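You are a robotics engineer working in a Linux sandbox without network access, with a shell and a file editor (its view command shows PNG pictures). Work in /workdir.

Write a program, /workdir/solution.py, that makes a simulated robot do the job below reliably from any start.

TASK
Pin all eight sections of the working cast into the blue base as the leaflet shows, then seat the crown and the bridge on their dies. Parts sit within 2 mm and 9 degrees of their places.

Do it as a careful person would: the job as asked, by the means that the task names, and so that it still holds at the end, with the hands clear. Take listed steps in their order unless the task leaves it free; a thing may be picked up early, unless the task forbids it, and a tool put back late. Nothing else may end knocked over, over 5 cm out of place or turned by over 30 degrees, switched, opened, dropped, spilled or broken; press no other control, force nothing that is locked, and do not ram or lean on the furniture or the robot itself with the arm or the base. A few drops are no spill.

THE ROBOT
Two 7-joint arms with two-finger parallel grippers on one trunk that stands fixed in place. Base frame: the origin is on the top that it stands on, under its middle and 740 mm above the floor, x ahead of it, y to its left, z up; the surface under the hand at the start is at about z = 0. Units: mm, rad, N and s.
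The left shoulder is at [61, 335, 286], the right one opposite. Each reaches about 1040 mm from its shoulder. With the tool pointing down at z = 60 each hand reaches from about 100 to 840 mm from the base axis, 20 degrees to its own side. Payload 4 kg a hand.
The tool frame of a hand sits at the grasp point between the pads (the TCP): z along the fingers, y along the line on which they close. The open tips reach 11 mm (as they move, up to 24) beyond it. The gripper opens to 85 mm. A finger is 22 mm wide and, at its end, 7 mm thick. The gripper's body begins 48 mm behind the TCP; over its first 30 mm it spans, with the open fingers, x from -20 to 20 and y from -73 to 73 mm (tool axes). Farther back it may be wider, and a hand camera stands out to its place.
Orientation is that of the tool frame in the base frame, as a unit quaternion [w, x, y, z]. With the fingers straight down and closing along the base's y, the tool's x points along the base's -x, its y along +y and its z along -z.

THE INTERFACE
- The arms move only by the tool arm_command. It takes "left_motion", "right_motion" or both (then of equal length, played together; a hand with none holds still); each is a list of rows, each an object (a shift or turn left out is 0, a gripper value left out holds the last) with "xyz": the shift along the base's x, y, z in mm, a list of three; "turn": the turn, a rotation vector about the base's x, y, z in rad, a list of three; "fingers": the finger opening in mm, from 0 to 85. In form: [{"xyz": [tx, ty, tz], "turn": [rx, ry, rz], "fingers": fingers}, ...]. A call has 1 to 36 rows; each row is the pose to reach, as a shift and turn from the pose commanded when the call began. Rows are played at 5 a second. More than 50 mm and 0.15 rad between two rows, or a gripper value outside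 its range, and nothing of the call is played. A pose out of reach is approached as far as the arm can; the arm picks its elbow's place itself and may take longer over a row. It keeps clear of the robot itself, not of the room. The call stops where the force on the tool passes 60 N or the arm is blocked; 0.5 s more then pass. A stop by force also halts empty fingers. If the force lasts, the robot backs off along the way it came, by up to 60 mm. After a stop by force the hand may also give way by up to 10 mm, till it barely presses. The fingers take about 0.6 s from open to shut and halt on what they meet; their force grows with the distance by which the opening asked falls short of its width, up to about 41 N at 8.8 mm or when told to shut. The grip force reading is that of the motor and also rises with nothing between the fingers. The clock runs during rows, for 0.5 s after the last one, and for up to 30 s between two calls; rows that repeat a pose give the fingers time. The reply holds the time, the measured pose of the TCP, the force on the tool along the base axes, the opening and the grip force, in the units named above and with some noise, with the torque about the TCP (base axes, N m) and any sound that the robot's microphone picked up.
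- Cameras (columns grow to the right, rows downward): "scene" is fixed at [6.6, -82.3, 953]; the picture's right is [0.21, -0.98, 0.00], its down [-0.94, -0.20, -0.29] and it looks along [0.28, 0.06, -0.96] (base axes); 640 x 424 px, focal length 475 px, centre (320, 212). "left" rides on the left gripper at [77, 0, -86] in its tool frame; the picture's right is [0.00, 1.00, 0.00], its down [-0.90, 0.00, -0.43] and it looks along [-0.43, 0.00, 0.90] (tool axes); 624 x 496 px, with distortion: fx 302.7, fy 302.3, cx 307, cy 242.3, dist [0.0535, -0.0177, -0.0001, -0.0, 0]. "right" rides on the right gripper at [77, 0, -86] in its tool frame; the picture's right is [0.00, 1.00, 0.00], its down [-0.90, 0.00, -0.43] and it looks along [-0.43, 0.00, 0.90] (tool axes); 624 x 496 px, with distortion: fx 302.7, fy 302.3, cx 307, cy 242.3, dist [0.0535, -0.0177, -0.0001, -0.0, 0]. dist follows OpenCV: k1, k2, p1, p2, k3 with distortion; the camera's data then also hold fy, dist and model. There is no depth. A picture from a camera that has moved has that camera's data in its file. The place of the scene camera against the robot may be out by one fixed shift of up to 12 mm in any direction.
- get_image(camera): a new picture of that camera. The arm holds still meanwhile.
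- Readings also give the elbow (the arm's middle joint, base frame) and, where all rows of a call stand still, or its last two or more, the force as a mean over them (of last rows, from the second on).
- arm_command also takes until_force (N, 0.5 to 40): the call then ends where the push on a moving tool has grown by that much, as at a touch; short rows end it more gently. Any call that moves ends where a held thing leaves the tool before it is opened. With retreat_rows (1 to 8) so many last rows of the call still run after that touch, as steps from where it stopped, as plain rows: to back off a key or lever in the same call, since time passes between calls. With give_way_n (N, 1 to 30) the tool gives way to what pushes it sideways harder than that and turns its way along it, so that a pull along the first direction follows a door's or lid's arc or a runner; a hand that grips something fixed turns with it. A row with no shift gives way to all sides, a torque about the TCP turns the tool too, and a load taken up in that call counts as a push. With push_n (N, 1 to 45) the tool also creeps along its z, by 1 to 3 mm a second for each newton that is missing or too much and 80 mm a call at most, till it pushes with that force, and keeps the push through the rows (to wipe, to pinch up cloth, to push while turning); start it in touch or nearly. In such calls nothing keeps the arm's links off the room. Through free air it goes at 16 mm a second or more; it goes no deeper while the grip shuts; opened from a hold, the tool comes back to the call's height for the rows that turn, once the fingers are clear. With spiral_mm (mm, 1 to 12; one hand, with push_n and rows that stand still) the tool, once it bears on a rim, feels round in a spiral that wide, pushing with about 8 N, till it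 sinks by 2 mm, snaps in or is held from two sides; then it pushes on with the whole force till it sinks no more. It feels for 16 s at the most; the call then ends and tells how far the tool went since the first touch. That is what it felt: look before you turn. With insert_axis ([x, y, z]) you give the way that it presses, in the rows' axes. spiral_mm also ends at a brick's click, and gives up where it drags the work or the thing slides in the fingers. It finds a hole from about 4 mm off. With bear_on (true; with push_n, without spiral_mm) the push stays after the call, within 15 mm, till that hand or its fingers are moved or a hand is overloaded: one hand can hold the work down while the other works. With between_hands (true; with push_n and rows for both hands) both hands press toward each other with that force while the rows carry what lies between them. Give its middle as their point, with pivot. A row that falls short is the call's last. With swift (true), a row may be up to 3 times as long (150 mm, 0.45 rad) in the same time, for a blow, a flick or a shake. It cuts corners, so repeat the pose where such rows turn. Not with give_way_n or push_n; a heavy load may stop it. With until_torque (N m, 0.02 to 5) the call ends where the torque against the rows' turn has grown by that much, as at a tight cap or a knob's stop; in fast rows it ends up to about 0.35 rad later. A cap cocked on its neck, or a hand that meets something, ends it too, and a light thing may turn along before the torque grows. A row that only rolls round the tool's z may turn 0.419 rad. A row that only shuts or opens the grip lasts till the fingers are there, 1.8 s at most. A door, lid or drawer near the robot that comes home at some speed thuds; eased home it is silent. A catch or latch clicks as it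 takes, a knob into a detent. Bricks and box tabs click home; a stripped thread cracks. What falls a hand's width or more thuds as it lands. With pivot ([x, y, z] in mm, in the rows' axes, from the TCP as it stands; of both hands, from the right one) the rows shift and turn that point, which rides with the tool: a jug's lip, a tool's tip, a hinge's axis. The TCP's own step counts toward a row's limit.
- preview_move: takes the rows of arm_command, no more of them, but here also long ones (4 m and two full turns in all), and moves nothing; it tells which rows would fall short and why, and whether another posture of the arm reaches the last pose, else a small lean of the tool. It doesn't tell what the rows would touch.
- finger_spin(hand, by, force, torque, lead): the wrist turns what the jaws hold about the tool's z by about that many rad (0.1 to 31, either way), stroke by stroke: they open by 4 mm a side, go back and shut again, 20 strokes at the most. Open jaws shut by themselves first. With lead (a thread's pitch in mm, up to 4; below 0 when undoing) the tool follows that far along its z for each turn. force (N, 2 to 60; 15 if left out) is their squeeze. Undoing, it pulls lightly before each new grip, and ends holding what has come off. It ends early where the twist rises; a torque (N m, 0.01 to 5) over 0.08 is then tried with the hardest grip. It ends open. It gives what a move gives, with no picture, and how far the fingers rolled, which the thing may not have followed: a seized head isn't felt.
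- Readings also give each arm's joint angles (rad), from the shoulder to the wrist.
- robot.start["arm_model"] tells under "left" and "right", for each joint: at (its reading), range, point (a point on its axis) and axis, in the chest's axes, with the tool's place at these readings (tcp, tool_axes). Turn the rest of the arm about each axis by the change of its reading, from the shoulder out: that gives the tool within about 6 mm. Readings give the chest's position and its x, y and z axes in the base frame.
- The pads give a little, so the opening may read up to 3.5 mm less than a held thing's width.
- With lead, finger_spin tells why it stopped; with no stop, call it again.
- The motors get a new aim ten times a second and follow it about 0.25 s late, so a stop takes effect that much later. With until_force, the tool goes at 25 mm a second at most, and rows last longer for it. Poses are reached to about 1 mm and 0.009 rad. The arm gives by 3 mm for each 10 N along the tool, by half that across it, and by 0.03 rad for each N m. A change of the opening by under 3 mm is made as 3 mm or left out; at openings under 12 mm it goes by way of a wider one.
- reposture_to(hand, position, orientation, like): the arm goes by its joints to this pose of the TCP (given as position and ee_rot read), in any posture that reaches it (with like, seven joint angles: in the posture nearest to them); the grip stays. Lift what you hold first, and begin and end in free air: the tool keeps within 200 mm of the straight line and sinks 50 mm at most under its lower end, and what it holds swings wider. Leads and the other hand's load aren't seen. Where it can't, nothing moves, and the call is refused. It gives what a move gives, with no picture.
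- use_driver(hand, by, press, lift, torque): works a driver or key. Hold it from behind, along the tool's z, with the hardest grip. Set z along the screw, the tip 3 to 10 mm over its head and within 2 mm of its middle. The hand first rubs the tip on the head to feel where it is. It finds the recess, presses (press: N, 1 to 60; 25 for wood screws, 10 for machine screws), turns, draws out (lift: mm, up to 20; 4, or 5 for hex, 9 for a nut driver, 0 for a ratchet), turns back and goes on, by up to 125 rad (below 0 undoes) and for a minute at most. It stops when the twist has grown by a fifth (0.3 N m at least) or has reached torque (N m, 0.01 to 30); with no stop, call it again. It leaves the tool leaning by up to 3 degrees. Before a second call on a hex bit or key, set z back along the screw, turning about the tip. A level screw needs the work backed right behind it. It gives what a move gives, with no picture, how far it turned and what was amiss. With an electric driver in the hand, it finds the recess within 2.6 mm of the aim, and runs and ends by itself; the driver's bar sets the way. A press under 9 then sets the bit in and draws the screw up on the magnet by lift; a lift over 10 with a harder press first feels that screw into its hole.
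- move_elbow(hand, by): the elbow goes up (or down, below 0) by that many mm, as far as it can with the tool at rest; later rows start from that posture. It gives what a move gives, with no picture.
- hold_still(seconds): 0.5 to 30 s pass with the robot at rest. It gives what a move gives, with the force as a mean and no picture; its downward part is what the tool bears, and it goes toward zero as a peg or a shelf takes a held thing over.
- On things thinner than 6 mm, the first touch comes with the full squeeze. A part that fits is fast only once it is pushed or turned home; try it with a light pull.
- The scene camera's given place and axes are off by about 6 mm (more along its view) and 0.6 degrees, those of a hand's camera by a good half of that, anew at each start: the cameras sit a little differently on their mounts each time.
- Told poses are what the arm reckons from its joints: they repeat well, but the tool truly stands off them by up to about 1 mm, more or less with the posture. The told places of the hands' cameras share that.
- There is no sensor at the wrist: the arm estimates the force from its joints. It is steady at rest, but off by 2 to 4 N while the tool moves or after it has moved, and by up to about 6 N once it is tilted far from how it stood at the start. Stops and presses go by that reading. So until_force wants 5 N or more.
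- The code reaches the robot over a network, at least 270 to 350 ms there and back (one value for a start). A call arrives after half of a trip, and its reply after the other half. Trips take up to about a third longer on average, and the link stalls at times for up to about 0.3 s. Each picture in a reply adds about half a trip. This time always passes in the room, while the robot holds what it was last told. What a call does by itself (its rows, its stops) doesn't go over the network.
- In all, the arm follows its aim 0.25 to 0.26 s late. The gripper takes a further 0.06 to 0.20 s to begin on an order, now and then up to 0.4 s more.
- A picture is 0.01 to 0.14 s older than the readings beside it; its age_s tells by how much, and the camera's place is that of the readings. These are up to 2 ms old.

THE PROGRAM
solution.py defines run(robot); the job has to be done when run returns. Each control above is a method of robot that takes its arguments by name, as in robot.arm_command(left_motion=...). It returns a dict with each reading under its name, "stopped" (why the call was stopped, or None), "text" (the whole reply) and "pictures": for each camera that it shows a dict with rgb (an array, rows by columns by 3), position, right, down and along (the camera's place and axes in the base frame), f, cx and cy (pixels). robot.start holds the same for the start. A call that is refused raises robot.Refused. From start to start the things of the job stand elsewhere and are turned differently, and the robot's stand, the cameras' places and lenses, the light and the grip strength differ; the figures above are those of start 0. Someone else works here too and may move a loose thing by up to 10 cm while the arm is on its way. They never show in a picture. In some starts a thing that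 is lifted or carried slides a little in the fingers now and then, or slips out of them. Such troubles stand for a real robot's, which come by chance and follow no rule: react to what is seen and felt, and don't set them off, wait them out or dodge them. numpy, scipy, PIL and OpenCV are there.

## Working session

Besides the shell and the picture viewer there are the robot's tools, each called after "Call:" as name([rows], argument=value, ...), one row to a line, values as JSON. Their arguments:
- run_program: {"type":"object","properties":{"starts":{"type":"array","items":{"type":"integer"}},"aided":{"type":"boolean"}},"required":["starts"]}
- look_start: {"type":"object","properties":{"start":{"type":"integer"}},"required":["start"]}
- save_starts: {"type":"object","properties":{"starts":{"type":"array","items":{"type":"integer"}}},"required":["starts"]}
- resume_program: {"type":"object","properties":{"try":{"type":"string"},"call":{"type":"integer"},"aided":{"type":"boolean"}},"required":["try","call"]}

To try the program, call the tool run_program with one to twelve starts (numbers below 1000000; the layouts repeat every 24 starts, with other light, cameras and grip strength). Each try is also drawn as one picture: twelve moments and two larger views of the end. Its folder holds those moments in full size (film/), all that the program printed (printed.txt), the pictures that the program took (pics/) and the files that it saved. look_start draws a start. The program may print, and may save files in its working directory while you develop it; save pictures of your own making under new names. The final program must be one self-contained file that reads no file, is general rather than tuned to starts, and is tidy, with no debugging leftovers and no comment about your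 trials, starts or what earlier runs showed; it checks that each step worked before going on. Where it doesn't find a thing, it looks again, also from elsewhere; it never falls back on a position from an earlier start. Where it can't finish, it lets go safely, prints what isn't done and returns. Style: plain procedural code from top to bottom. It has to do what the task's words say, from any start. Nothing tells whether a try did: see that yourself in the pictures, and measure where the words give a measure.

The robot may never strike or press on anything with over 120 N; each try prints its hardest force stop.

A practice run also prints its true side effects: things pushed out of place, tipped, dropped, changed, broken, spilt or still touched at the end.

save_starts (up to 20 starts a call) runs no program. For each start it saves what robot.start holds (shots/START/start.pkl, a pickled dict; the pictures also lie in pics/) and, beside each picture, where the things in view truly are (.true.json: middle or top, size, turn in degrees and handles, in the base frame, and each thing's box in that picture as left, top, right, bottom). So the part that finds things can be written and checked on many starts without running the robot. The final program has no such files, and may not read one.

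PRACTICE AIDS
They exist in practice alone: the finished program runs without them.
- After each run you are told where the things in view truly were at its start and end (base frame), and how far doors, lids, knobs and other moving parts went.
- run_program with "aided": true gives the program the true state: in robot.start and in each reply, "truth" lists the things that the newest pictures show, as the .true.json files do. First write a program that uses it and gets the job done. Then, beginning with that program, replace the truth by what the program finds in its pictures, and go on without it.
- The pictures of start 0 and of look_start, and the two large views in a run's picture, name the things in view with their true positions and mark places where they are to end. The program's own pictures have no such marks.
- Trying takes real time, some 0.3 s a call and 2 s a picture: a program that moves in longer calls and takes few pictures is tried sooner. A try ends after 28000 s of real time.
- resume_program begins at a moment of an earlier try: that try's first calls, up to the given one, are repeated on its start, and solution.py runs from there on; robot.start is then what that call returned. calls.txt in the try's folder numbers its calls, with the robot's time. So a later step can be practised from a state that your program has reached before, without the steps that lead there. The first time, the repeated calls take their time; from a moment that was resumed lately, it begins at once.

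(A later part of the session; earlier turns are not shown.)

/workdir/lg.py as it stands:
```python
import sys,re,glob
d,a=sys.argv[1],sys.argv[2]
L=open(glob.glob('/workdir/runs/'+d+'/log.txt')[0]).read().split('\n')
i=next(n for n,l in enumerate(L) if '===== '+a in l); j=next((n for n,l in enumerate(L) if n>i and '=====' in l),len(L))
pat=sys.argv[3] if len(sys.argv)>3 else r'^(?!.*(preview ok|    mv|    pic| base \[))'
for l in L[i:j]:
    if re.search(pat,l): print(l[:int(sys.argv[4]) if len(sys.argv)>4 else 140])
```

Call:
run_program(starts=[101,102,103,104,105,106,107,108,109,110,111,112], aided=false)

```text
start 101: the program ran to its end; ended at 815 s after 373 calls; force stops 0; side effects: none; picture: runs/037_start101/film.png
truly, at the start (base frame, mm): green-tipped die middle [14.0, -131.0, 23.0], turned -42.0 degrees; incisor section middle [51.0, -168.0, 26.0], turned -42.0 degrees; single molar section middle [91.0, -200.0, 24.0], turned -42.0 degrees; blue-tipped die middle [62.0, -110.0, 23.0], turned -42.0 degrees; metal crown middle [107.0, -150.0, 32.0], turned -42.0 degrees; zirconia bridge middle [199.0, -327.0, 32.0], turned -40.0 degrees; three-tooth section middle [278.0, -394.0, 26.0], turned -40.0 degrees; red-tipped die middle [246.0, -304.0, 23.0], turned -40.0 degrees; two-molar section middle [292.0, -343.0, 24.0], turned -40.0 degrees; leaflet middle [332.0, 23.0, 133.0], turned -38.0 degrees; die holder middle [254.0, -342.0, 17.0], turned -40.0 degrees; die hardener bottle middle [708.0, -197.0, 55.0], turned -51.0 degrees
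truly, at the end (base frame, mm): green-tipped die middle [270.0, -197.0, 67.0], turned 35.0 degrees; incisor section middle [230.0, -200.0, 70.0], turned -38.0 degrees; single molar section middle [235.0, -145.0, 68.0], turned -130.0 degrees; blue-tipped die middle [253.0, -205.0, 67.0], turned 17.0 degrees; metal crown middle [227.0, -155.0, 82.0], turned -126.0 degrees; zirconia bridge middle [262.0, -201.0, 82.0], turned 24.0 degrees; toothless section middle [261.0, -202.0, 64.0], turned 26.0 degrees; three-tooth section middle [220.0, -172.0, 70.0], turned -105.0 degrees; red-tipped die middle [227.0, -155.0, 67.0], turned -125.0 degrees; two-molar section middle [283.0, -186.0, 68.0], turned 41.0 degrees
All sections, the crown and the bridge are seated.

start 102: the program ran to its end; ended at 818 s after 400 calls; force stops 0; side effects: none; picture: runs/037_start102/film.png
truly, at the start (base frame, mm): green-tipped die middle [199.0, 170.0, 23.0], turned -101.0 degrees; incisor section middle [186.0, 120.0, 26.0], turned -101.0 degrees; single molar section middle [179.0, 68.0, 24.0], turned -101.0 degrees; blue-tipped die middle [242.0, 140.0, 23.0], turned -101.0 degrees; zirconia bridge middle [91.0, -121.0, 32.0], turned -89.0 degrees; toothless section middle [92.0, -172.0, 20.0], turned -89.0 degrees; three-tooth section middle [92.0, -224.0, 26.0], turned -89.0 degrees; red-tipped die middle [139.0, -141.0, 23.0], turned -89.0 degrees; two-molar section middle [140.0, -201.0, 24.0], turned -89.0 degrees; leaflet middle [461.0, -128.0, 133.0], turned -99.0 degrees; die hardener bottle middle [562.0, -440.0, 55.0], turned -96.0 degrees; die holder middle [213.0, 115.0, 17.0], turned -101.0 degrees; dowel pins box middle [542.0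, -570.0, 25.0], turned -87.0 degrees
truly, at the end (base frame, mm): green-tipped die middle [251.0, -130.0, 67.0], turned -10.0 degrees; incisor section middle [221.0, -104.0, 70.0], turned -82.0 degrees; single molar section middle [263.0, -69.0, 68.0], turned -177.0 degrees; blue-tipped die middle [234.0, -124.0, 67.0], turned -28.0 degrees; metal crown middle [252.0, -70.0, 82.0], turned -171.0 degrees; zirconia bridge middle [244.0, -127.0, 82.0], turned -20.0 degrees; toothless section middle [242.0, -128.0, 64.0], turned -19.0 degrees; three-tooth section middle [234.0, -76.0, 70.0], turned -150.0 degrees; red-tipped die middle [251.0, -70.0, 67.0], turned -170.0 degrees; two-molar section middle [269.0, -132.0, 68.0], turned -3.0 degrees; dowel pins box middle [542.0, -570.0, 25.0], turned -87.0 degrees
All sections, the crown and the bridge are seated.

start 103: the program ran to its end; ended at 1927 s after 819 calls; force stops 0; side effects: none; picture: runs/037_start103/film.png
truly, at the start (base frame, mm): green-tipped die middle [75.0, -53.0, 23.0], turned -77.0 degrees; incisor section middle [84.0, -104.0, 26.0], turned -77.0 degrees; single molar section middle [98.0, -154.0, 24.0], turned -77.0 degrees; blue-tipped die middle [127.0, -64.0, 23.0], turned -77.0 degrees; zirconia bridge middle [352.0, -330.0, 32.0], turned -31.0 degrees; toothless section middle [396.0, -357.0, 20.0], turned -31.0 degrees; three-tooth section middle [441.0, -384.0, 26.0], turned -31.0 degrees; red-tipped die middle [395.0, -300.0, 23.0], turned -31.0 degrees; two-molar section middle [446.0, -331.0, 24.0], turned -31.0 degrees; leaflet middle [388.0, -32.0, 133.0], turned -45.0 degrees; die hardener bottle middle [708.0, -197.0, 55.0], turned -51.0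 degrees; die holder middle [408.0, -336.0, 17.0], turned -31.0 degrees
truly, at the end (base frame, mm): green-tipped die middle [270.0, -197.0, 67.0], turned 36.0 degrees; incisor section middle [230.0, -200.0, 70.0], turned -38.0 degrees; single molar section middle [234.0, -145.0, 68.0], turned -131.0 degrees; blue-tipped die middle [254.0, -205.0, 67.0], turned 16.0 degrees; metal crown middle [227.0, -155.0, 82.0], turned -126.0 degrees; zirconia bridge middle [263.0, -201.0, 82.0], turned 26.0 degrees; toothless section middle [261.0, -202.0, 64.0], turned 26.0 degrees; three-tooth section middle [220.0, -172.0, 70.0], turned -105.0 degrees; red-tipped die middle [227.0, -155.0, 67.0], turned -126.0 degrees; two-molar section middle [283.0, -186.0, 68.0], turned 43.0 degrees
All sections, the crown and the bridge are seated.

start 104: the program ran to its end; ended at 745 s after 373 calls; force stops 0; side effects: none; picture: runs/037_start104/film.png
truly, at the start (base frame, mm): green-tipped die middle [164.0, -23.0, 23.0], turned -73.0 degrees; incisor section middle [176.0, -73.0, 26.0], turned -73.0 degrees; single molar section middle [194.0, -122.0, 24.0], turned -73.0 degrees; blue-tipped die middle [216.0, -30.0, 23.0], turned -73.0 degrees; metal crown middle [234.0, -87.0, 32.0], turned -73.0 degrees; zirconia bridge middle [262.0, -308.0, 32.0], turned -114.0 degrees; toothless section middle [241.0, -355.0, 20.0], turned -114.0 degrees; three-tooth section middle [219.0, -402.0, 26.0], turned -114.0 degrees; red-tipped die middle [297.0, -347.0, 23.0], turned -114.0 degrees; two-molar section middle [272.0, -401.0, 24.0], turned -114.0 degrees; leaflet middle [466.0, -237.0, 133.0], turned -87.0 degrees; die hardener bottle middle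 [562.0, -540.0, 55.0], turned -96.0 degrees; die holder middle [202.0, -65.0, 17.0], turned -73.0 degrees; die holder middle [263.0, -364.0, 17.0], turned -114.0 degrees; dowel pins box middle [542.0, -670.0, 25.0], turned -87.0 degrees
truly, at the end (base frame, mm): green-tipped die middle [252.0, -230.0, 67.0], turned -10.0 degrees; incisor section middle [221.0, -204.0, 70.0], turned -82.0 degrees; single molar section middle [263.0, -169.0, 68.0], turned -177.0 degrees; blue-tipped die middle [234.0, -224.0, 67.0], turned -28.0 degrees; metal crown middle [251.0, -170.0, 82.0], turned -171.0 degrees; zirconia bridge middle [244.0, -227.0, 82.0], turned -20.0 degrees; toothless section middle [242.0, -228.0, 64.0], turned -19.0 degrees; three-tooth section middle [234.0, -176.0, 70.0], turned -150.0 degrees; red-tipped die middle [252.0, -170.0, 67.0], turned -170.0 degrees; two-molar section middle [269.0, -232.0, 68.0], turned -4.0 degrees; dowel pins box middle [542.0, -670.0, 25.0], turned -87.0 degrees
All sections, the crown and the bridge are seated.

start 105: the program ran to its end; ended at 1762 s after 827 calls; force stops 0; side effects: none; picture: runs/037_start105/film.png
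truly, at the start (base frame, mm): green-tipped die middle [166.0, 69.0, 23.0], turned -114.0 degrees; incisor section middle [143.0, 23.0, 26.0], turned -113.0 degrees; single molar section middle [124.0, -26.0, 24.0], turned -114.0 degrees; blue-tipped die middle [201.0, 30.0, 23.0], turned -114.0 degrees; metal crown middle [177.0, -25.0, 32.0], turned -114.0 degrees; zirconia bridge middle [166.0, -358.0, 32.0], turned -87.0 degrees; toothless section middle [168.0, -409.0, 20.0], turned -87.0 degrees; three-tooth section middle [170.0, -461.0, 26.0], turned -87.0 degrees; red-tipped die middle [215.0, -376.0, 23.0], turned -87.0 degrees; two-molar section middle [217.0, -436.0, 24.0], turned -87.0 degrees; die hardener bottle middle [562.0, -540.0, 55.0], turned -96.0 degrees; dowel pins box middle [542.0, -670.0, 25.0], turned -87.0 degrees; leaflet middle [434.0, -195.0, 133.0], turned -99.0 degrees; die holder middle [192.0, -407.0, 17.0], turned -87.0 degrees
truly, at the end (base frame, mm): green-tipped die middle [252.0, -230.0, 67.0], turned -11.0 degrees; incisor section middle [222.0, -204.0, 70.0], turned -83.0 degrees; single molar section middle [263.0, -169.0, 68.0], turned -176.0 degrees; blue-tipped die middle [234.0, -224.0, 67.0], turned -29.0 degrees; metal crown middle [251.0, -170.0, 82.0], turned -170.0 degrees; zirconia bridge middle [244.0, -227.0, 82.0], turned -20.0 degrees; toothless section middle [242.0, -228.0, 64.0], turned -18.0 degrees; three-tooth section middle [234.0, -177.0, 70.0], turned -150.0 degrees; red-tipped die middle [251.0, -170.0, 67.0], turned -170.0 degrees; two-molar section middle [269.0, -231.0, 68.0], turned -4.0 degrees; dowel pins box middle [542.0, -670.0, 25.0], turned -87.0 degrees
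All sections, the crown and the bridge are seated.

start 106: the program ran to its end; ended at 801 s after 376 calls; force stops 0; side effects: none; picture: runs/037_start106/film.png
truly, at the start (base frame, mm): green-tipped die middle [208.0, 14.0, 23.0], turned -71.0 degrees; incisor section middle [222.0, -36.0, 26.0], turned -71.0 degrees; single molar section middle [242.0, -84.0, 24.0], turned -71.0 degrees; blue-tipped die middle [260.0, 9.0, 23.0], turned -71.0 degrees; metal crown middle [280.0, -47.0, 32.0], turned -71.0 degrees; zirconia bridge middle [207.0, -392.0, 32.0], turned -68.0 degrees; toothless section middle [226.0, -439.0, 20.0], turned -68.0 degrees; three-tooth section middle [246.0, -487.0, 26.0], turned -68.0 degrees; red-tipped die middle [259.0, -393.0, 23.0], turned -68.0 degrees; two-molar section middle [282.0, -448.0, 24.0], turned -68.0 degrees; die hardener bottle middle [562.0, -540.0, 55.0], turned -96.0 degrees; leaflet middle [460.0, -234.0, 133.0], turned -97.0 degrees; dowel pins box middle [542.0, -670.0, 25.0], turned -87.0 degrees; die holder middle [248.0, -27.0, 17.0], turned -71.0 degrees; die holder middle [248.0, -430.0, 17.0], turned -68.0 degrees
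truly, at the end (base frame, mm): green-tipped die middle [251.0, -230.0, 67.0], turned -10.0 degrees; incisor section middle [222.0, -204.0, 70.0], turned -82.0 degrees; single molar section middle [263.0, -169.0, 68.0], turned -176.0 degrees; blue-tipped die middle [234.0, -224.0, 67.0], turned -29.0 degrees; metal crown middle [251.0, -170.0, 82.0], turned -171.0 degrees; zirconia bridge middle [244.0, -227.0, 82.0], turned -21.0 degrees; toothless section middle [242.0, -228.0, 64.0], turned -18.0 degrees; three-tooth section middle [234.0, -177.0, 70.0], turned -150.0 degrees; red-tipped die middle [251.0, -170.0, 67.0], turned -170.0 degrees; two-molar section middle [269.0, -232.0, 68.0], turned -3.0 degrees; die holder middle [248.0, -430.0, 17.0], turned -68.0 degrees; dowel pins box middle [542.0, -670.0, 25.0], turned -87.0 degrees
All sections, the crown and the bridge are seated.

start 107: the program ran to its end; ended at 911 s after 407 calls; force stops 0; side effects: none; picture: runs/037_start107/film.png
truly, at the start (base frame, mm): green-tipped die middle [66.0, -105.0, 23.0], turned -12.0 degrees; incisor section middle [117.0, -119.0, 26.0], turned -12.0 degrees; single molar section middle [168.0, -127.0, 24.0], turned -12.0 degrees; blue-tipped die middle [97.0, -63.0, 23.0], turned -12.0 degrees; metal crown middle [156.0, -75.0, 32.0], turned -12.0 degrees; zirconia bridge middle [215.0, -420.0, 32.0], turned -11.0 degrees; toothless section middle [265.0, -430.0, 20.0], turned -11.0 degrees; three-tooth section middle [317.0, -440.0, 26.0], turned -11.0 degrees; red-tipped die middle [245.0, -377.0, 23.0], turned -11.0 degrees; two-molar section middle [304.0, -389.0, 24.0], turned -11.0 degrees; leaflet middle [379.0, -29.0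, 133.0], turned -47.0 degrees; die holder middle [270.0, -406.0, 17.0], turned -11.0 degrees; die hardener bottle middle [708.0, -197.0, 55.0], turned -51.0 degrees
truly, at the end (base frame, mm): green-tipped die middle [270.0, -197.0, 67.0], turned 35.0 degrees; incisor section middle [230.0, -200.0, 70.0], turned -37.0 degrees; single molar section middle [234.0, -145.0, 68.0], turned -132.0 degrees; blue-tipped die middle [253.0, -205.0, 67.0], turned 17.0 degrees; metal crown middle [227.0, -155.0, 82.0], turned -126.0 degrees; zirconia bridge middle [262.0, -201.0, 82.0], turned 24.0 degrees; toothless section middle [261.0, -202.0, 64.0], turned 27.0 degrees; three-tooth section middle [220.0, -171.0, 70.0], turned -105.0 degrees; red-tipped die middle [227.0, -155.0, 67.0], turned -125.0 degrees; two-molar section middle [283.0, -186.0, 68.0], turned 41.0 degrees; die holder middle [270.0, -407.0, 17.0], turned -13.0 degrees
All sections, the crown and the bridge are seated.

start 108: the program ran to its end; ended at 843 s after 393 calls; force stops 0; side effects: none; picture: runs/037_start108/film.png
truly, at the start (base frame, mm): green-tipped die middle [129.0, -9.0, 23.0], turned -69.0 degrees; incisor section middle [145.0, -59.0, 26.0], turned -69.0 degrees; single molar section middle [167.0, -106.0, 24.0], turned -69.0 degrees; blue-tipped die middle [182.0, -12.0, 23.0], turned -69.0 degrees; metal crown middle [204.0, -68.0, 32.0], turned -69.0 degrees; zirconia bridge middle [223.0, -327.0, 32.0], turned -9.0 degrees; toothless section middle [273.0, -336.0, 20.0], turned -9.0 degrees; three-tooth section middle [325.0, -344.0, 26.0], turned -9.0 degrees; red-tipped die middle [252.0, -283.0, 23.0], turned -9.0 degrees; two-molar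 section middle [311.0, -293.0, 24.0], turned -9.0 degrees; leaflet middle [422.0, -30.0, 133.0], turned -43.0 degrees; die holder middle [277.0, -312.0, 17.0], turned -9.0 degrees; die hardener bottle middle [708.0, -197.0, 55.0], turned -51.0 degrees; die holder middle [171.0, -49.0, 17.0], turned -69.0 degrees
truly, at the end (base frame, mm): green-tipped die middle [270.0, -197.0, 67.0], turned 35.0 degrees; incisor section middle [230.0, -200.0, 70.0], turned -37.0 degrees; single molar section middle [235.0, -145.0, 68.0], turned -132.0 degrees; blue-tipped die middle [253.0, -205.0, 67.0], turned 17.0 degrees; metal crown middle [227.0, -155.0, 82.0], turned -126.0 degrees; zirconia bridge middle [262.0, -201.0, 82.0], turned 25.0 degrees; toothless section middle [261.0, -202.0, 64.0], turned 26.0 degrees; three-tooth section middle [220.0, -171.0, 70.0], turned -105.0 degrees; red-tipped die middle [227.0, -155.0, 67.0], turned -126.0 degrees; two-molar section middle [283.0, -186.0, 68.0], turned 41.0 degrees
All sections, the crown and the bridge are seated.

start 109: the program ran to its end; ended at 782 s after 376 calls; force stops 0; side effects: none; picture: runs/037_start109/film.png
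truly, at the start (base frame, mm): green-tipped die middle [242.0, 13.0, 23.0], turned -117.0 degrees; incisor section middle [215.0, -32.0, 26.0], turned -117.0 degrees; single molar section middle [194.0, -79.0, 24.0], turned -117.0 degrees; blue-tipped die middle [274.0, -28.0, 23.0], turned -117.0 degrees; metal crown middle [247.0, -82.0, 32.0], turned -117.0 degrees; zirconia bridge middle [219.0, -362.0, 32.0], turned -89.0 degrees; toothless section middle [220.0, -413.0, 20.0], turned -89.0 degrees; three-tooth section middle [221.0, -466.0, 26.0], turned -89.0 degrees; red-tipped die middle [268.0, -383.0, 23.0], turned -89.0 degrees; two-molar section middle [268.0, -442.0, 24.0], turned -89.0 degrees; die hardener bottle middle [562.0, -540.0, 55.0], turned -96.0 degrees; leaflet middle [467.0, -238.0, 133.0], turned -93.0 degrees; dowel pins box middle [542.0, -670.0, 25.0], turned -87.0 degrees; die holder middle [244.0, -413.0, 17.0], turned -89.0 degrees; die holder middle [240.0, -44.0, 17.0], turned -117.0 degrees
truly, at the end (base frame, mm): green-tipped die middle [252.0, -230.0, 67.0], turned -10.0 degrees; incisor section middle [222.0, -204.0, 70.0], turned -83.0 degrees; single molar section middle [263.0, -169.0, 68.0], turned -177.0 degrees; blue-tipped die middle [234.0, -224.0, 67.0], turned -28.0 degrees; metal crown middle [252.0, -170.0, 82.0], turned -170.0 degrees; zirconia bridge middle [244.0, -227.0, 82.0], turned -20.0 degrees; toothless section middle [242.0, -228.0, 64.0], turned -18.0 degrees; three-tooth section middle [234.0, -177.0, 70.0], turned -149.0 degrees; red-tipped die middle [252.0, -170.0, 67.0], turned -170.0 degrees; two-molar section middle [269.0, -232.0, 68.0], turned -4.0 degrees; dowel pins box middle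 [542.0, -670.0, 25.0], turned -87.0 degrees; die holder middle [244.0, -413.0, 17.0], turned -89.0 degrees
All sections, the crown and the bridge are seated.

start 110: the program ran to its end; ended at 1022 s after 489 calls; force stops 0; side effects: none; picture: runs/037_start110/film.png
truly, at the start (base frame, mm): green-tipped die middle [191.0, 110.0, 23.0], turned -83.0 degrees; incisor section middle [194.0, 58.0, 26.0], turned -83.0 degrees; single molar section middle [203.0, 7.0, 24.0], turned -83.0 degrees; blue-tipped die middle [241.0, 94.0, 23.0], turned -83.0 degrees; metal crown middle [248.0, 35.0, 32.0], turned -83.0 degrees; zirconia bridge middle [217.0, -253.0, 32.0], turned -126.0 degrees; toothless section middle [187.0, -295.0, 20.0], turned -126.0 degrees; three-tooth section middle [157.0, -337.0, 26.0], turned -126.0 degrees; red-tipped die middle [244.0, -298.0, 23.0], turned -126.0 degrees; two-molar section middle [209.0, -347.0, 24.0], turned -126.0 degrees; die hardener bottle middle [512.0, -490.0, 55.0], turned -96.0 degrees; dowel pins box middle [492.0, -620.0, 25.0], turned -87.0 degrees; leaflet middle [458.0, -199.0, 133.0], turned -89.0 degrees; die holder middle [207.0, -309.0, 17.0], turned -126.0 degrees; die holder middle [221.0, 62.0, 17.0], turned -83.0 degrees
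truly, at the end (base frame, mm): green-tipped die middle [202.0, -180.0, 67.0], turned -10.0 degrees; incisor section middle [171.0, -154.0, 70.0], turned -82.0 degrees; single molar section middle [213.0, -119.0, 68.0], turned -176.0 degrees; blue-tipped die middle [184.0, -174.0, 67.0], turned -28.0 degrees; metal crown middle [201.0, -120.0, 82.0], turned -171.0 degrees; zirconia bridge middle [194.0, -177.0, 82.0], turned -20.0 degrees; toothless section middle [192.0, -178.0, 64.0], turned -18.0 degrees; three-tooth section middle [184.0, -126.0, 70.0], turned -150.0 degrees; red-tipped die middle [201.0, -120.0, 67.0], turned -170.0 degrees; two-molar section middle [219.0, -182.0, 68.0], turned -4.0 degrees; dowel pins box middle [492.0, -620.0, 25.0], turned -87.0 degrees; die hardener bottle middle [512.0, -490.0, 55.0], turned -96.0 degrees
All sections, the crown and the bridge are seated.

start 111: the program ran to its end; ended at 810 s after 380 calls; force stops 0; side effects: none; picture: runs/037_start111/film.png
truly, at the start (base frame, mm): green-tipped die middle [131.0, -39.0, 23.0], turned -100.0 degrees; incisor section middle [119.0, -90.0, 26.0], turned -100.0 degrees; single molar section middle [113.0, -142.0, 24.0], turned -100.0 degrees; metal crown middle [164.0, -129.0, 32.0], turned -100.0 degrees; zirconia bridge middle [289.0, -341.0, 32.0], turned -96.0 degrees; toothless section middle [284.0, -392.0, 20.0], turned -96.0 degrees; three-tooth section middle [279.0, -444.0, 26.0], turned -96.0 degrees; red-tipped die middle [335.0, -367.0, 23.0], turned -96.0 degrees; two-molar section middle [329.0, -427.0, 24.0], turned -96.0 degrees; die hardener bottle middle [562.0, -540.0, 55.0], turned -96.0 degrees; dowel pins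 box middle [542.0, -670.0, 25.0], turned -87.0 degrees; leaflet middle [490.0, -189.0, 133.0], turned -93.0 degrees; die holder middle [308.0, -395.0, 17.0], turned -96.0 degrees
truly, at the end (base frame, mm): green-tipped die middle [252.0, -230.0, 67.0], turned -10.0 degrees; incisor section middle [221.0, -204.0, 70.0], turned -83.0 degrees; single molar section middle [263.0, -169.0, 68.0], turned -175.0 degrees; blue-tipped die middle [234.0, -224.0, 67.0], turned -29.0 degrees; metal crown middle [251.0, -170.0, 82.0], turned -171.0 degrees; zirconia bridge middle [244.0, -227.0, 82.0], turned -20.0 degrees; toothless section middle [242.0, -228.0, 64.0], turned -19.0 degrees; three-tooth section middle [234.0, -177.0, 70.0], turned -150.0 degrees; red-tipped die middle [251.0, -170.0, 67.0], turned -170.0 degrees; two-molar section middle [269.0, -232.0, 68.0], turned -3.0 degrees; dowel pins box middle [542.0, -670.0, 25.0], turned -87.0 degrees
All sections, the crown and the bridge are seated.

start 112: the program ran to its end; ended at 874 s after 386 calls; force stops 0; side effects: none; picture: runs/037_start112/film.png
truly, at the start (base frame, mm): green-tipped die middle [85.0, -145.0, 23.0], turned -71.0 degrees; incisor section middle [99.0, -196.0, 26.0], turned -71.0 degrees; single molar section middle [119.0, -244.0, 24.0], turned -71.0 degrees; blue-tipped die middle [138.0, -151.0, 23.0], turned -71.0 degrees; metal crown middle [157.0, -207.0, 32.0], turned -71.0 degrees; zirconia bridge middle [310.0, -313.0, 32.0], turned -13.0 degrees; toothless section middle [360.0, -324.0, 20.0], turned -13.0 degrees; three-tooth section middle [411.0, -336.0, 26.0], turned -13.0 degrees; red-tipped die middle [341.0, -271.0, 23.0],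 turned -13.0 degrees; two-molar section middle [400.0, -284.0, 24.0], turned -13.0 degrees; leaflet middle [367.0, -19.0, 133.0], turned -48.0 degrees; die holder middle [365.0, -301.0, 17.0], turned -13.0 degrees; die hardener bottle middle [709.0, -197.0, 55.0], turned -51.0 degrees
truly, at the end (base frame, mm): green-tipped die middle [270.0, -197.0, 67.0], turned 35.0 degrees; incisor section middle [230.0, -200.0, 70.0], turned -38.0 degrees; single molar section middle [235.0, -146.0, 68.0], turned -131.0 degrees; blue-tipped die middle [253.0, -205.0, 67.0], turned 16.0 degrees; metal crown middle [227.0, -155.0, 82.0], turned -126.0 degrees; zirconia bridge middle [262.0, -201.0, 82.0], turned 25.0 degrees; toothless section middle [261.0, -202.0, 64.0], turned 26.0 degrees; three-tooth section middle [220.0, -172.0, 70.0], turned -105.0 degrees; red-tipped die middle [227.0, -155.0, 67.0], turned -126.0 degrees; two-molar section middle [283.0, -186.0, 68.0], turned 41.0 degrees
All sections, the crown and the bridge are seated.
```

```bash
cd /workdir && python rec.py 037 '' 700; python summ.py 037 | cut -c1-260; grep -h "heard" runs/037*/log.txt | sed 's/.*heard/heard/' | sort | uniq -c; grep -c "preview refused" runs/037*/log.txt | grep -v ":0"
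```

```text
103 three-tooth section  drop[ 330 3 -416 5 28 6! s0.76 s0.28 s0.28! #50L 61 [207 -448 12] 90 21 T? l6.1 rf0.61 rf0.6 s0.75 s0.29 s0.29! #58L 51 [204 -428 12] 90 20 T? l6.1 rf0.53 rf0.54 s0.75 s0.3 s0.3! #65L 53 [201 -407 12] 90 20 T? l6.1 rf0.55 rf0.6 s0.76 s0.39 s0.2! #73L 49 [197 -386  12] 89 16 T? l6.6! l6.6!! l6.6 RELAY r4.3 rf0.56 rf0.52 s0.76 s0.33 s0.15 #81L 43 [197 -385 12] 90 18 T? RELAY r4.5! rf0.7 rf0.62 s0.78! #89L 66 [270 -305 7] 104 -41 T? l7.5 rf0.63 rf0.74 in4.9
101  |two:r -0.2 |sin:ll -0.1 |thr:l -0.1 |inc:l -0.1 |blu:ll H(1.1,-0.0,-0°) felt[1.31.2] -0.1 |too:l 4.8 |gre:ll 4.1 |red:l 5.0 |end:........ |cro:l -0.0 |bri:l -0.0 |end:.. 815.3 61
102  <HAUL right holder [ 0. 43.] -0.0 two-molar section>l |two:l 2.2 |sin:l -0.1 |thr:l 0.0 |inc:l 0.1 |blu:l 0.1 |too:l 5.6 |gre:r 4.7 |red:r 14.5 5.6 |end:........ |cro:r -0.2 S(0.59,0.25) |bri:r 0.1 |end:.. 817.6 86
103  <HAUL left holder [30.41 30.41] 0.0 incisor section>l |two:r 0.1 |sin:r 2.3 |thr:r SLIP <LOST [ 409.65 -353.82 0. ]> <LOOSE 0.6 ( ([ 447.4, -287.9, 6.7]), 103, 11)> <RELAY 29.42 [ 320. -404. 10.] [-0. 1. -0.2] 0 0.0 [6.17 6.49>r <LOOSE 0.64 ( ([ 319.9, -4
104  |two:r 0.1 |sin:r -0.1 |thr:l 0.2 |inc:l -0.7 |blu:l 0.1 |too:l 4.9 |gre:l 4.4 |red:l 5.3 |end:........ |cro:l -0.3 S(0.54,0.31) |bri:l -0.2 |end:.. 744.8 60
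105  <HAUL right holder [43. 0.] -0.0 two-molar section>r |two:r -0.2 |sin:r -0.1 |thr:l -0.3 S(0.68,0.36) |inc:l H(1.5,-0.0,-3°) felt[-1.5-1.7] 11.1 11.0 felt[0.10.1] 22.1 22.4 10.1 11.0 22.0 10.8 7.1l 0.0 |blu:l 0.2 |too:l 9.5 10.7 felt[-0.3-0.] 6.7 |gre:l 4
106  |two:r 0.0 |sin:r 0.0 |thr:r H(1.6,0.0,-0°) felt[0.50.3] 0.0 |inc:l 0.1 |blu:l 0.1 |too:r 0.9 |gre:r H(2.1,0.0,-0°) felt[1.71.7] 3.0 |red:l 5.3 |end:........ |cro:l 0.3 |bri:l -0.0 |end:.. 801.2 60
107  |two:r 0.2 |sin:ll 0.0 |thr:rr 0.3 |inc:l 0.0 |blu:l 0.1 |too:r H(1.4,-0.1,-3°) felt[1.71.9] 0.9 |gre:l 4.7 |red:l 5.5 |end:........ |cro:l -0.1 S(0.55,0.3) |bri:r 0.2 |end:.. 911.0 61
108  |two:r 0.1 |sin:r 0.0 |thr:r 0.2 |inc:l -0.0 |blu:l 0.0 |too:l 4.6 |gre:l 4.1 |red:ll 4.3 |end:........ |cro:l -0.2 S(0.55,0.29) |bri:l 0.1 |end:.. 842.6 59
109  |two:r -0.1 |sin:r H(1.4,-0.0,-3°) felt[3.53.5] -0.3 |thr:l 0.1 |inc:l -0.2 |blu:l 0.3 |too:l 6.0 |gre:l felt[-0.10.] 5.3 |red:l 5.6 |end:........ |cro:l H(-1.8,0.0,0°) felt[-0.4-0.3] -1.0 |bri:l -0.2 |end:.. 782.3 61
110  <HAUL right holder [43. 0.] -0.0 two-molar section>l |two:ll 0.5 |sin:l 0.0 |thr:l H(3.1,-0.1,3°) felt[5.86.] H(1.5,-0.0,3°) 10.5 10.8 felt[-0.4-0.2] 10.9 10.8 H(1.7,-0.3,6°) 10.9 1.7 |inc:l 0.0 |blu:l 0.3 |too:l 5.4 |gre:l H(1.0,-0.0,-0°) felt[1.31.5] 3.
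111  |two:r 0.0 |sin:l -0.2 |thr:r 0.4 |inc:l 0.0 |blu:l 0.5 |too:l 6.4 |gre:l 4.5 |red:r 4.6 |end:........ |cro:r -0.0 S(0.59,0.33) |bri:l -0.6 |end:.. 810.2 61
112  <HAUL left holder [ 0. 43.] -0.0 incisor section>l |two:l 0.2 |sin:l -0.3 |thr:l 0.3 |inc:l 0.1 |blu:l 0.1 |too:r 6.2 |gre:l 4.2 |red:ll 4.3 |end:........ |cro:l 0.1 |bri:l 0.3 |end:.. 874.1 75
```

View /workdir/runs/037_start103/film.png

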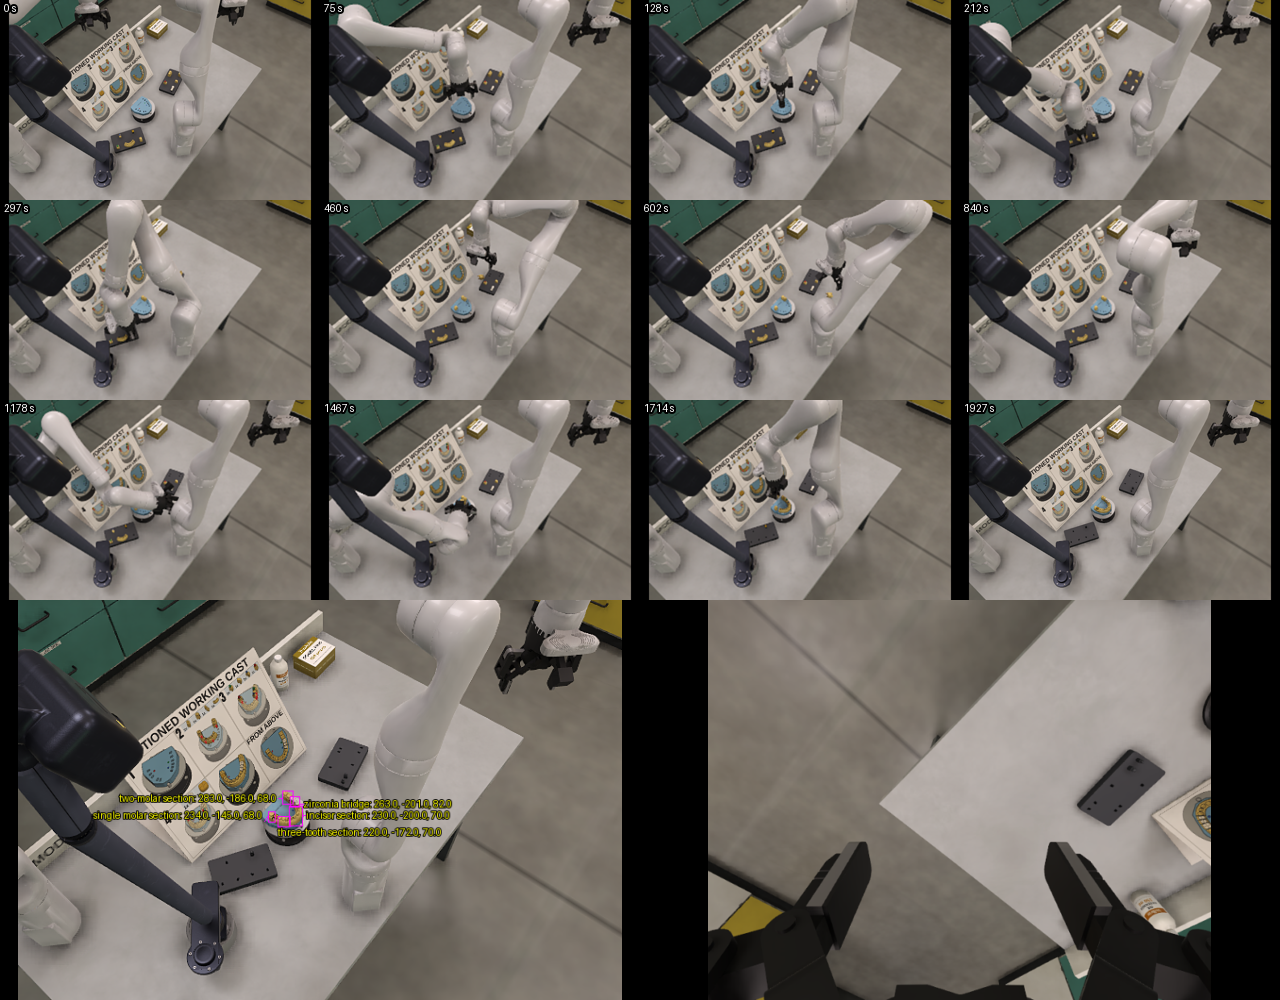

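```bash
cd /workdir && python lg.py 037_start105 'incisor' '^(?!.*(preview ok| base \[|spot))' 150 | cut -c1-135 | sed -n '1,200p' | grep -vE "mv .* gap (85|70|69)" | awk 'NR<62'
```

```text
 399.9 ===== incisor section
 399.9 plan 2.74 left [ 0.  0. -1.] [ 0.38 -4.41 25.83] 19.2 0.0
 409.5     pic 35
 409.5 locate left holder [ 0.64 -0.41  0.  ] 0.25 0.76 0.76
 411.9     mv l [140.9  22.9 143.8] [-0.4 -0.3 -0.1] F [-1.4, -2.0, 0.8] gap 27.6 0.0  
 413.1     mv l [141.1  22.7 138.7] [ 0.4  0.  -0.2] F [-0.9, -1.6, -0.9] gap 27.6 0.0  
 416.4     mv l [140.4  22.7  79.6] [-0.3  0.  -0.2] F [-0.9, -0.5, 1.2] gap 27.6 0.1  
 416.4     pic 36
 416.4 locate left holder [-0.46  0.09  0.  ] 0.09 0.65 0.64
 418.5     mv l [140.7  23.1  75.1] [-0.2  0.1  0.3] F [-0.8, -2.2, 1.8] gap 27.6 0.1  
 420.7     mv l [140.7  22.8  44.1] [-0.2 -0.2  0.3] F [-2.3, -2.0, 0.3] gap 27.6 0.0  
 421.9     mv l [140.8  22.7  44.3] [-0.1 -0.3  0.5] F [-2.3, -1.6, -0.5] gap 21.6 0.1  
 427.8     mv l [140.8  22.7  44.3] [-0.1 -0.3  0.5] F [-2.3, -1.7, -0.4] gap 18.5 4.7  
 429.4     mv l [140.9  22.8  59.8] [-0.  -0.2 -0. ] F [-3.7, -0.3, 0.2] gap 18.5 4.6  
 433.0     mv l [ 219.9 -204.4  132.5] [ 0.1 -0.1  0.2] F [-0.6, -1.8, 0.1] gap 18.5 5.0  
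 434.8     mv l [ 259.6 -240.4  132. ] [-0.4  0.2 -0.4] F [0.1, -1.6, 1.2] gap 18.5 4.5  
 434.8     pic 37
 434.8 held [ 1.54  0.   -0.01] [-0.   -2.7   0.04] 0.27
 437.9     mv l [ 276.4 -192.8  132.6] [0.6 0.4 0.3] F [0.1, 0.4, 0.3] gap 18.5 4.8  
 445.8     mv l [ 275.9 -194.4   98.6] [ 0.1 -1.2  3.5] F [-0.1, -0.4, 5.5] gap 18.5 4.9  
 447.0     mv l [ 275.5 -193.7  100.3] [-0.3 -0.5  0.2] F [0.5, 0.2, -0.1] gap 18.5 5.1  
 449.5     mv l [ 276.  -193.1   98.4] [0.2 0.1 3.3] F [0.8, 1.3, 5.3] gap 18.5 4.6  
 449.5 felt [-1.5 -1.7]
 451.1     mv l [ 259.5 -240.9  132.1] [-0.4 -0.3 -0.2] F [-0.7, -0.1, 0.5] gap 18.5 4.8  
 451.1 held [-0.31  0.01  0.  ] [ 0.01 -0.1  -0.27] 0.3
 453.0     mv l [ 218.9 -200.6  116.9] [0.  0.6 0.4] F [-0.7, -0.9, 0.7] gap 18.5 4.4  
 453.0     pic 38
 454.8     mv l [ 219.  -200.9  112.9] [ 0.1  0.1 -0.6] F [-0.8, -1.3, 1.5] gap 18.5 4.6  
 460.1     mv l [ 218.2 -201.6   97.6] [-0.7 -0.6 13.1] F [-2.5, -0.9, 1.6] gap 18.7 20.0 TOUCH 
 460.1 LEFT incisor section [0.45 0.  ] 11.1 [ 0.55 -0.87 11.11]
 461.7     mv l [ 219.3 -200.4  130.5] [0.4 0.6 0. ] F [-1.1, -0.6, -0.4] gap 18.7 19.8  
 462.9     mv l [ 219.2 -200.5  130.5] [0.3 0.1 0. ] F [-1.1, -0.5, -0.4] gap 18.7 19.1  
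 464.7     mv l [ 258.  -231.6  130.6] [-0.   0.5  0.1] F [-2.6, -0.6, 0.9] gap 18.7 19.7  
 464.7     pic 39
 464.7 held [-0.2   0.12 -0.  ] [ 0.01  0.07 -0.18] 0.22
 467.1     mv l [ 219.3 -201.3  116.6] [ 0.1 -0.   0.1] F [-1.0, -2.5, 0.6] gap 18.7 19.5  
 467.1     pic 40
 469.0     mv l [ 219.5 -201.9  113.6] [0.1 0.2 0.1] F [-0.3, -2.3, 0.6] gap 18.7 19.9  
 474.3     mv l [ 219.5 -202.8   97.5] [ 0.1 -0.7 13. ] F [-1.0, -1.3, 0.4] gap 18.7 19.6 TOUCH 
 474.3 LEFT incisor section [1.05 0.  ] 11.0 [ 0.71  0.06 11.  ]
 475.9     mv l [ 219.5 -201.7  131. ] [0.1 0.4 0.5] F [-0.9, -1.5, 0.9] gap 18.7 19.4  
 477.2     mv l [ 219.4 -201.6  130.7] [ 0.2 -0.6  0.2] F [-0.9, -1.4, 1.0] gap 18.7 19.8  
 478.9     mv l [ 258.2 -232.8  129.9] [-0.2  0.  -0.7] F [-0.4, -0.6, -0.1] gap 18.7 19.4  
 478.9     pic 41
 478.9 held [-0.19  0.06 -0.  ] [ 0.01  0.01 -0.18] 0.22
 482.1     mv l [ 277.9 -195.   129.8] [-0.4  0.  -0.6] F [-2.1, -1.4, 1.5] gap 18.7 19.8  
 490.1     mv l [ 278.3 -195.7   97.6] [-0.  -0.7  5.1] F [-1.1, -0.8, 1.8] gap 18.7 20.0 TOUCH 
 491.3     mv l [ 277.8 -195.3  102.6] [-0.5 -0.3  0. ] F [-2.3, 0.0, 2.4] gap 18.7 19.4  
 495.5     mv l [ 278.5 -195.5   97.6] [ 0.2 -0.5  5.1] F [-2.4, -1.8, 1.5] gap 18.7 19.9 TOUCH 
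 495.5 felt [0.1 0.1]
 497.1     mv l [ 258.4 -232.7  129.8] [ 0.1  0.1 -0.6] F [-1.8, 0.4, 0.9] gap 18.7 19.9  
 497.1 held [-0.08  0.01  0.  ] [ 0.   -0.01 -0.19] 0.23
 499.0     mv l [ 219.2 -201.7  116.5] [-0.4  0.1 -0.1] F [-3.0, -0.8, 1.3] gap 18.7 20.1  
 499.0     pic 42
 500.8     mv l [ 218.8 -200.9  113.6] [-0.3  0.1  0. ] F [-2.3, -0.6, 1.8] gap 18.7 19.2  
 504.0     mv l [ 219.2 -201.9  108.7] [ 0.1 -0.9 24.1] F [-2.2, -1.2, 2.1] gap 18.7 19.9 TOUCH 
 504.0 LEFT incisor section [-0.15  0.  ] 22.1 [ 0.89  0.04 22.12]
 505.5     mv l [ 219.3 -200.4  130.9] [0.2 0.6 0.3] F [-0.2, 0.5, 0.4] gap 18.7 19.6  
 506.7     mv l [ 219.6 -201.4  130.6] [ 0.5 -0.2  0. ] F [-0.5, -0.5, 0.5] gap 18.7 19.4  
 508.5     mv l [ 258.  -233.1  130.1] [-0.1 -0.1 -0.5] F [-0.7, -1.3, 2.7] gap 18.7 19.8  
 508.5     pic 43
```

```bash
cd /workdir && python lg.py 037_start105 'incisor' '(held|felt|LEFT|plan|pic|sitting|LOOSE|locate)' 150 | cut -c1-125 | tail -62; python summ.py 037 | grep -E "^105" | cut -c240-900
```

```text
 399.9 plan 2.74 left [ 0.  0. -1.] [ 0.38 -4.41 25.83] 19.2 0.0
 409.5     pic 35
 409.5 locate left holder [ 0.64 -0.41  0.  ] 0.25 0.76 0.76
 416.4     pic 36
 416.4 locate left holder [-0.46  0.09  0.  ] 0.09 0.65 0.64
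 434.8     pic 37
 434.8 held [ 1.54  0.   -0.01] [-0.   -2.7   0.04] 0.27
 449.5 felt [-1.5 -1.7]
 451.1 held [-0.31  0.01  0.  ] [ 0.01 -0.1  -0.27] 0.3
 453.0     pic 38
 460.1 LEFT incisor section [0.45 0.  ] 11.1 [ 0.55 -0.87 11.11]
 464.7     pic 39
 464.7 held [-0.2   0.12 -0.  ] [ 0.01  0.07 -0.18] 0.22
 467.1     pic 40
 474.3 LEFT incisor section [1.05 0.  ] 11.0 [ 0.71  0.06 11.  ]
 478.9     pic 41
 478.9 held [-0.19  0.06 -0.  ] [ 0.01  0.01 -0.18] 0.22
 495.5 felt [0.1 0.1]
 497.1 held [-0.08  0.01  0.  ] [ 0.   -0.01 -0.19] 0.23
 499.0     pic 42
 504.0 LEFT incisor section [-0.15  0.  ] 22.1 [ 0.89  0.04 22.12]
 508.5     pic 43
 508.5 held [-0.25 -0.03  0.  ] [ 0.    0.   -0.17] 0.24
 510.9     pic 44
 515.8 LEFT incisor section [0 0] 22.4 [ 0.41 -0.28 22.39]
 520.2     pic 45
 520.2 held [-0.73 -0.07 -0.  ] [ 0.    0.2  -0.33] 0.23
 522.8     pic 46
 529.5 LEFT incisor section [1.4 0. ] 10.1 [ 0.92  0.15 10.07]
 534.2     pic 47
 534.2 held [-0.57 -0.    0.  ] [ 0.01 -0.09 -0.34] 0.24
 536.7     pic 48
 543.6 LEFT incisor section [-1.4  0. ] 11.0 [ 0.15 -0.83 11.02]
 548.3     pic 49
 548.3 held [-0.11 -0.02 -0.  ] [ 0.   -0.29 -0.07] 0.24
 550.7     pic 50
 555.4 LEFT incisor section [0.  1.3] 22.0 [ 0.6  -0.17 22.04]
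 559.9     pic 51
 559.9 held [ 0.03 -0.02 -0.  ] [ 0.   -0.19 -0.03] 0.24
 562.4     pic 52
 569.4 LEFT incisor section [ 0.  -1.3] 10.8 [ 0.03 -0.19 10.85]
 574.7     pic 53
 574.7 held [-0.15 -0.03  0.  ] [ 0.01 -0.04 -0.21] 0.25
 574.7 locate left holder [ 0.03 -0.31  0.  ] 0.02 0.77 0.77
 577.2     pic 54
 577.2 locate left holder [-0.27  0.15  0.  ] 0.0 0.74 0.74
 584.3 LEFT incisor section [0. 0.] 7.1 [1.17 0.35 7.08]
 590.3     pic 55
 590.3 locate left holder [-0.22  0.39 -0.  ] -0.21 0.81 0.81
 590.3 sitting incisor section 1 [0.7  0.59 0.2  0.19 0.14]
 590.3 plan 2.74 left [ 0.  0. -1.] [ 0.38 -4.41 25.83] 19.2 0.0
 595.4     pic 56
 595.4 locate left holder [0.15 0.42 0.  ] -0.11 0.76 0.76
 602.4     pic 57
 602.4 locate left holder [-0.19 -0.61  0.  ] 0.03 0.74 0.74
 620.9     pic 58
 620.9 held [-0.32  0.24 -0.  ] [0.   0.51 0.35] 0.32
 623.4     pic 59
 631.9 LEFT incisor section [0.45 0.  ] 0.0 [-0.07  0.13  0.03]
 637.8     pic 60
 637.8 sitting incisor section 1 [0.46 0.2  0.13 0.14 0.13]
-0.3-0.] 6.7 |gre:l 4.1 |red:l 5.7 S(0.18,0.27) <NOT SEATED> <LOOSE 0.49 ( ([ 252.2, -168.8, 74.4]), 177, -162)> S(0.24,0.29) <RELAY 9.86 [338. 246. 5.] [ 1. -0.1 -0. ] 69 -0.0 [ inf 5.41>l <LOOSE 0.56 ( ([347.3, 248.4, 5.4]), 90, -49)> <RELAY 6.99 [280. 120. 5.] [ 1. -0.1 -0. ] 0 -0.0 [ inf 5.41 >l <LOOSE 0.68 ( ([272.7, 120.1, 5.5]), 91, 93)>r 9.5 H(-1.7,0.1,3°) 10.6 10.8 11.0 10.9 10.8 10.6 10.7 <LOOSE 0.3 False> <LOOSE 0.75 ( ([ 250.8, -379.6, 37.7]), 1, -84)> S(0.22,0.4)l 8.7 |end:........ |cro:l -0.3 |bri:l H(-1.4,-0.1,-3°) -0.5 |end:.. 1761.5 152
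```

```bash
cd /workdir && python lg.py 037_start105 'red die' '^(?!.*(preview ok| base \[|spot))' 150 | cut -c1-135 | awk 'NR>10 && NR<62' | grep -vE "mv .* gap (85)"; python lg.py 037_start105 'red die' 'LOOSE|pic|LEFT|RELAY|plan' 100 | grep -B1 -E "LOOSE" | head -14
```

```text
 843.4     mv l [ 251.6 -370.7   76.7] [-0.5 -0.5 -0. ] F [-1.4, 0.0, -0.6] gap 22.4 0.0  
 845.6     mv l [ 252.9 -375.    45.2] [ 0.2 -0.5 -0.8] F [-0.8, 0.2, 1.2] gap 22.4 0.1  
 846.9     mv l [ 252.9 -375.    45.7] [ 0.2 -0.5 -0.3] F [-0.2, 0.3, 1.2] gap 16.4 0.1  
 852.7     mv l [ 252.9 -375.    45.6] [ 0.2 -0.5 -0.4] F [-0.2, 0.3, 1.2] gap 14.3 4.7  
 854.3     mv l [ 253.  -374.7   61.7] [ 0.3 -0.2 -0.3] F [-3.1, 0.2, -0.4] gap 14.3 5.4  
 858.4     mv l [ 252.5 -170.2  134. ] [ 0.  -0.1  0.4] F [-0.8, -1.2, 2.5] gap 14.3 5.6  
 860.2     mv l [ 226.8 -204.9  133. ] [ 0.2  0.2 -0.7] F [-0.1, -1.1, 0.6] gap 14.3 4.7  
 860.2     pic 82
 860.2 held [ 0.11 -0.   -0.  ] [ 0.   -0.04  0.05] 0.58
 862.5     mv l [ 252.5 -169.5  119.5] [ 0.2  0.5 -0.1] F [-2.5, -1.2, 2.4] gap 14.3 5.2  
 862.5     pic 83
 864.4     mv l [ 252.6 -169.6  116.7] [0.3 0.1 0.1] F [-2.6, -0.9, 2.7] gap 14.3 5.1  
 871.0     mv l [ 252.4 -170.    95.3] [ 0.1 -0.3  7.7] F [-1.6, -0.8, 2.8] gap 14.3 5.1 TOUCH 
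 871.0 LEFT red die [-0.  0.] 5.7 [-0.06  0.33  5.73]
 872.1     mv l [ 252.4 -170.1   95.3] [ 0.1 -0.4 -0. ] F [-1.9, -1.1, 2.8] gap 14.3 5.1  
 873.3     mv l [ 252.4 -170.    95.1] [ 0.1 -0.3 -0.2] F [-1.5, -1.2, 1.4] gap 20.0 0.0  
 875.0     mv l [ 257.3 -169.2  134.3] [-0.5 -0.4 -0.6] F [-0.9, -1.1, -1.0] gap 20.0 0.0  
 876.4     mv l [ 257.3 -169.2  133.9] [-0.4 -0.3 -0.8] F [-0.8, -1.2, -1.0] gap 70.5 0.2  
 876.4     pic 84
 876.4 sitting red die 1 [0.05 0.08 0.09 0.14 0.1 ]
 876.4 preview left hand would fall short: row 6, 7, 8 (row 6: joint 6, 7 at its end (1 is at the shoulder); short by 1.0 mm and 0.89 r
 880.5     mv l [ 251.5 -153.2  380. ] [-0.   0.2  0. ] F [-2.5, 0.9, -0.2] gap 70.5 0.1  
 893.6     mv l [ 245.9 -155.4  379.5] [ 0.2  0.3 -0.5] F [-2.1, -0.2, 0.6] gap 70.5 0.1  
 896.6     mv l [ 250.9 -169.9  143.6] [-0.3 -0.  -0.7] F [0.2, -0.6, -1.1] gap 70.5 0.0  
 899.1     pic 85
 907.3     pic 86
 915.5     pic 87
 915.5 sitting red die 4 [0.18 0.23 0.2  0.2  0.27]
 915.5 NOT SEATED
 915.5 preview left hand would fall short: row 6, 7, 8, 9 (row 6: joint 6, 7 at its end (1 is at the shoulder); short by 1.0 mm and 1.5
 937.7     pic 88
 945.9     pic 89
 954.1     pic 90
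 993.6     pic 93
 993.6 LOOSE 0.49 (array([ 252.2, -168.8,   74.4]), 177, -162)
--
1123.5     pic 101
1123.5 LOOSE 0.56 (array([347.3, 248.4,   5.4]), 90, -49)
--
1231.1     pic 109
1231.1 LOOSE 0.68 (array([272.7, 120.1,   5.5]), 91, 93)
--
1458.1     pic 133
1458.1 LOOSE 0.3 False
--
1499.9     pic 136
1499.9 LOOSE 0.75 (array([ 250.8, -379.6,   37.7]), 1, -84)
```

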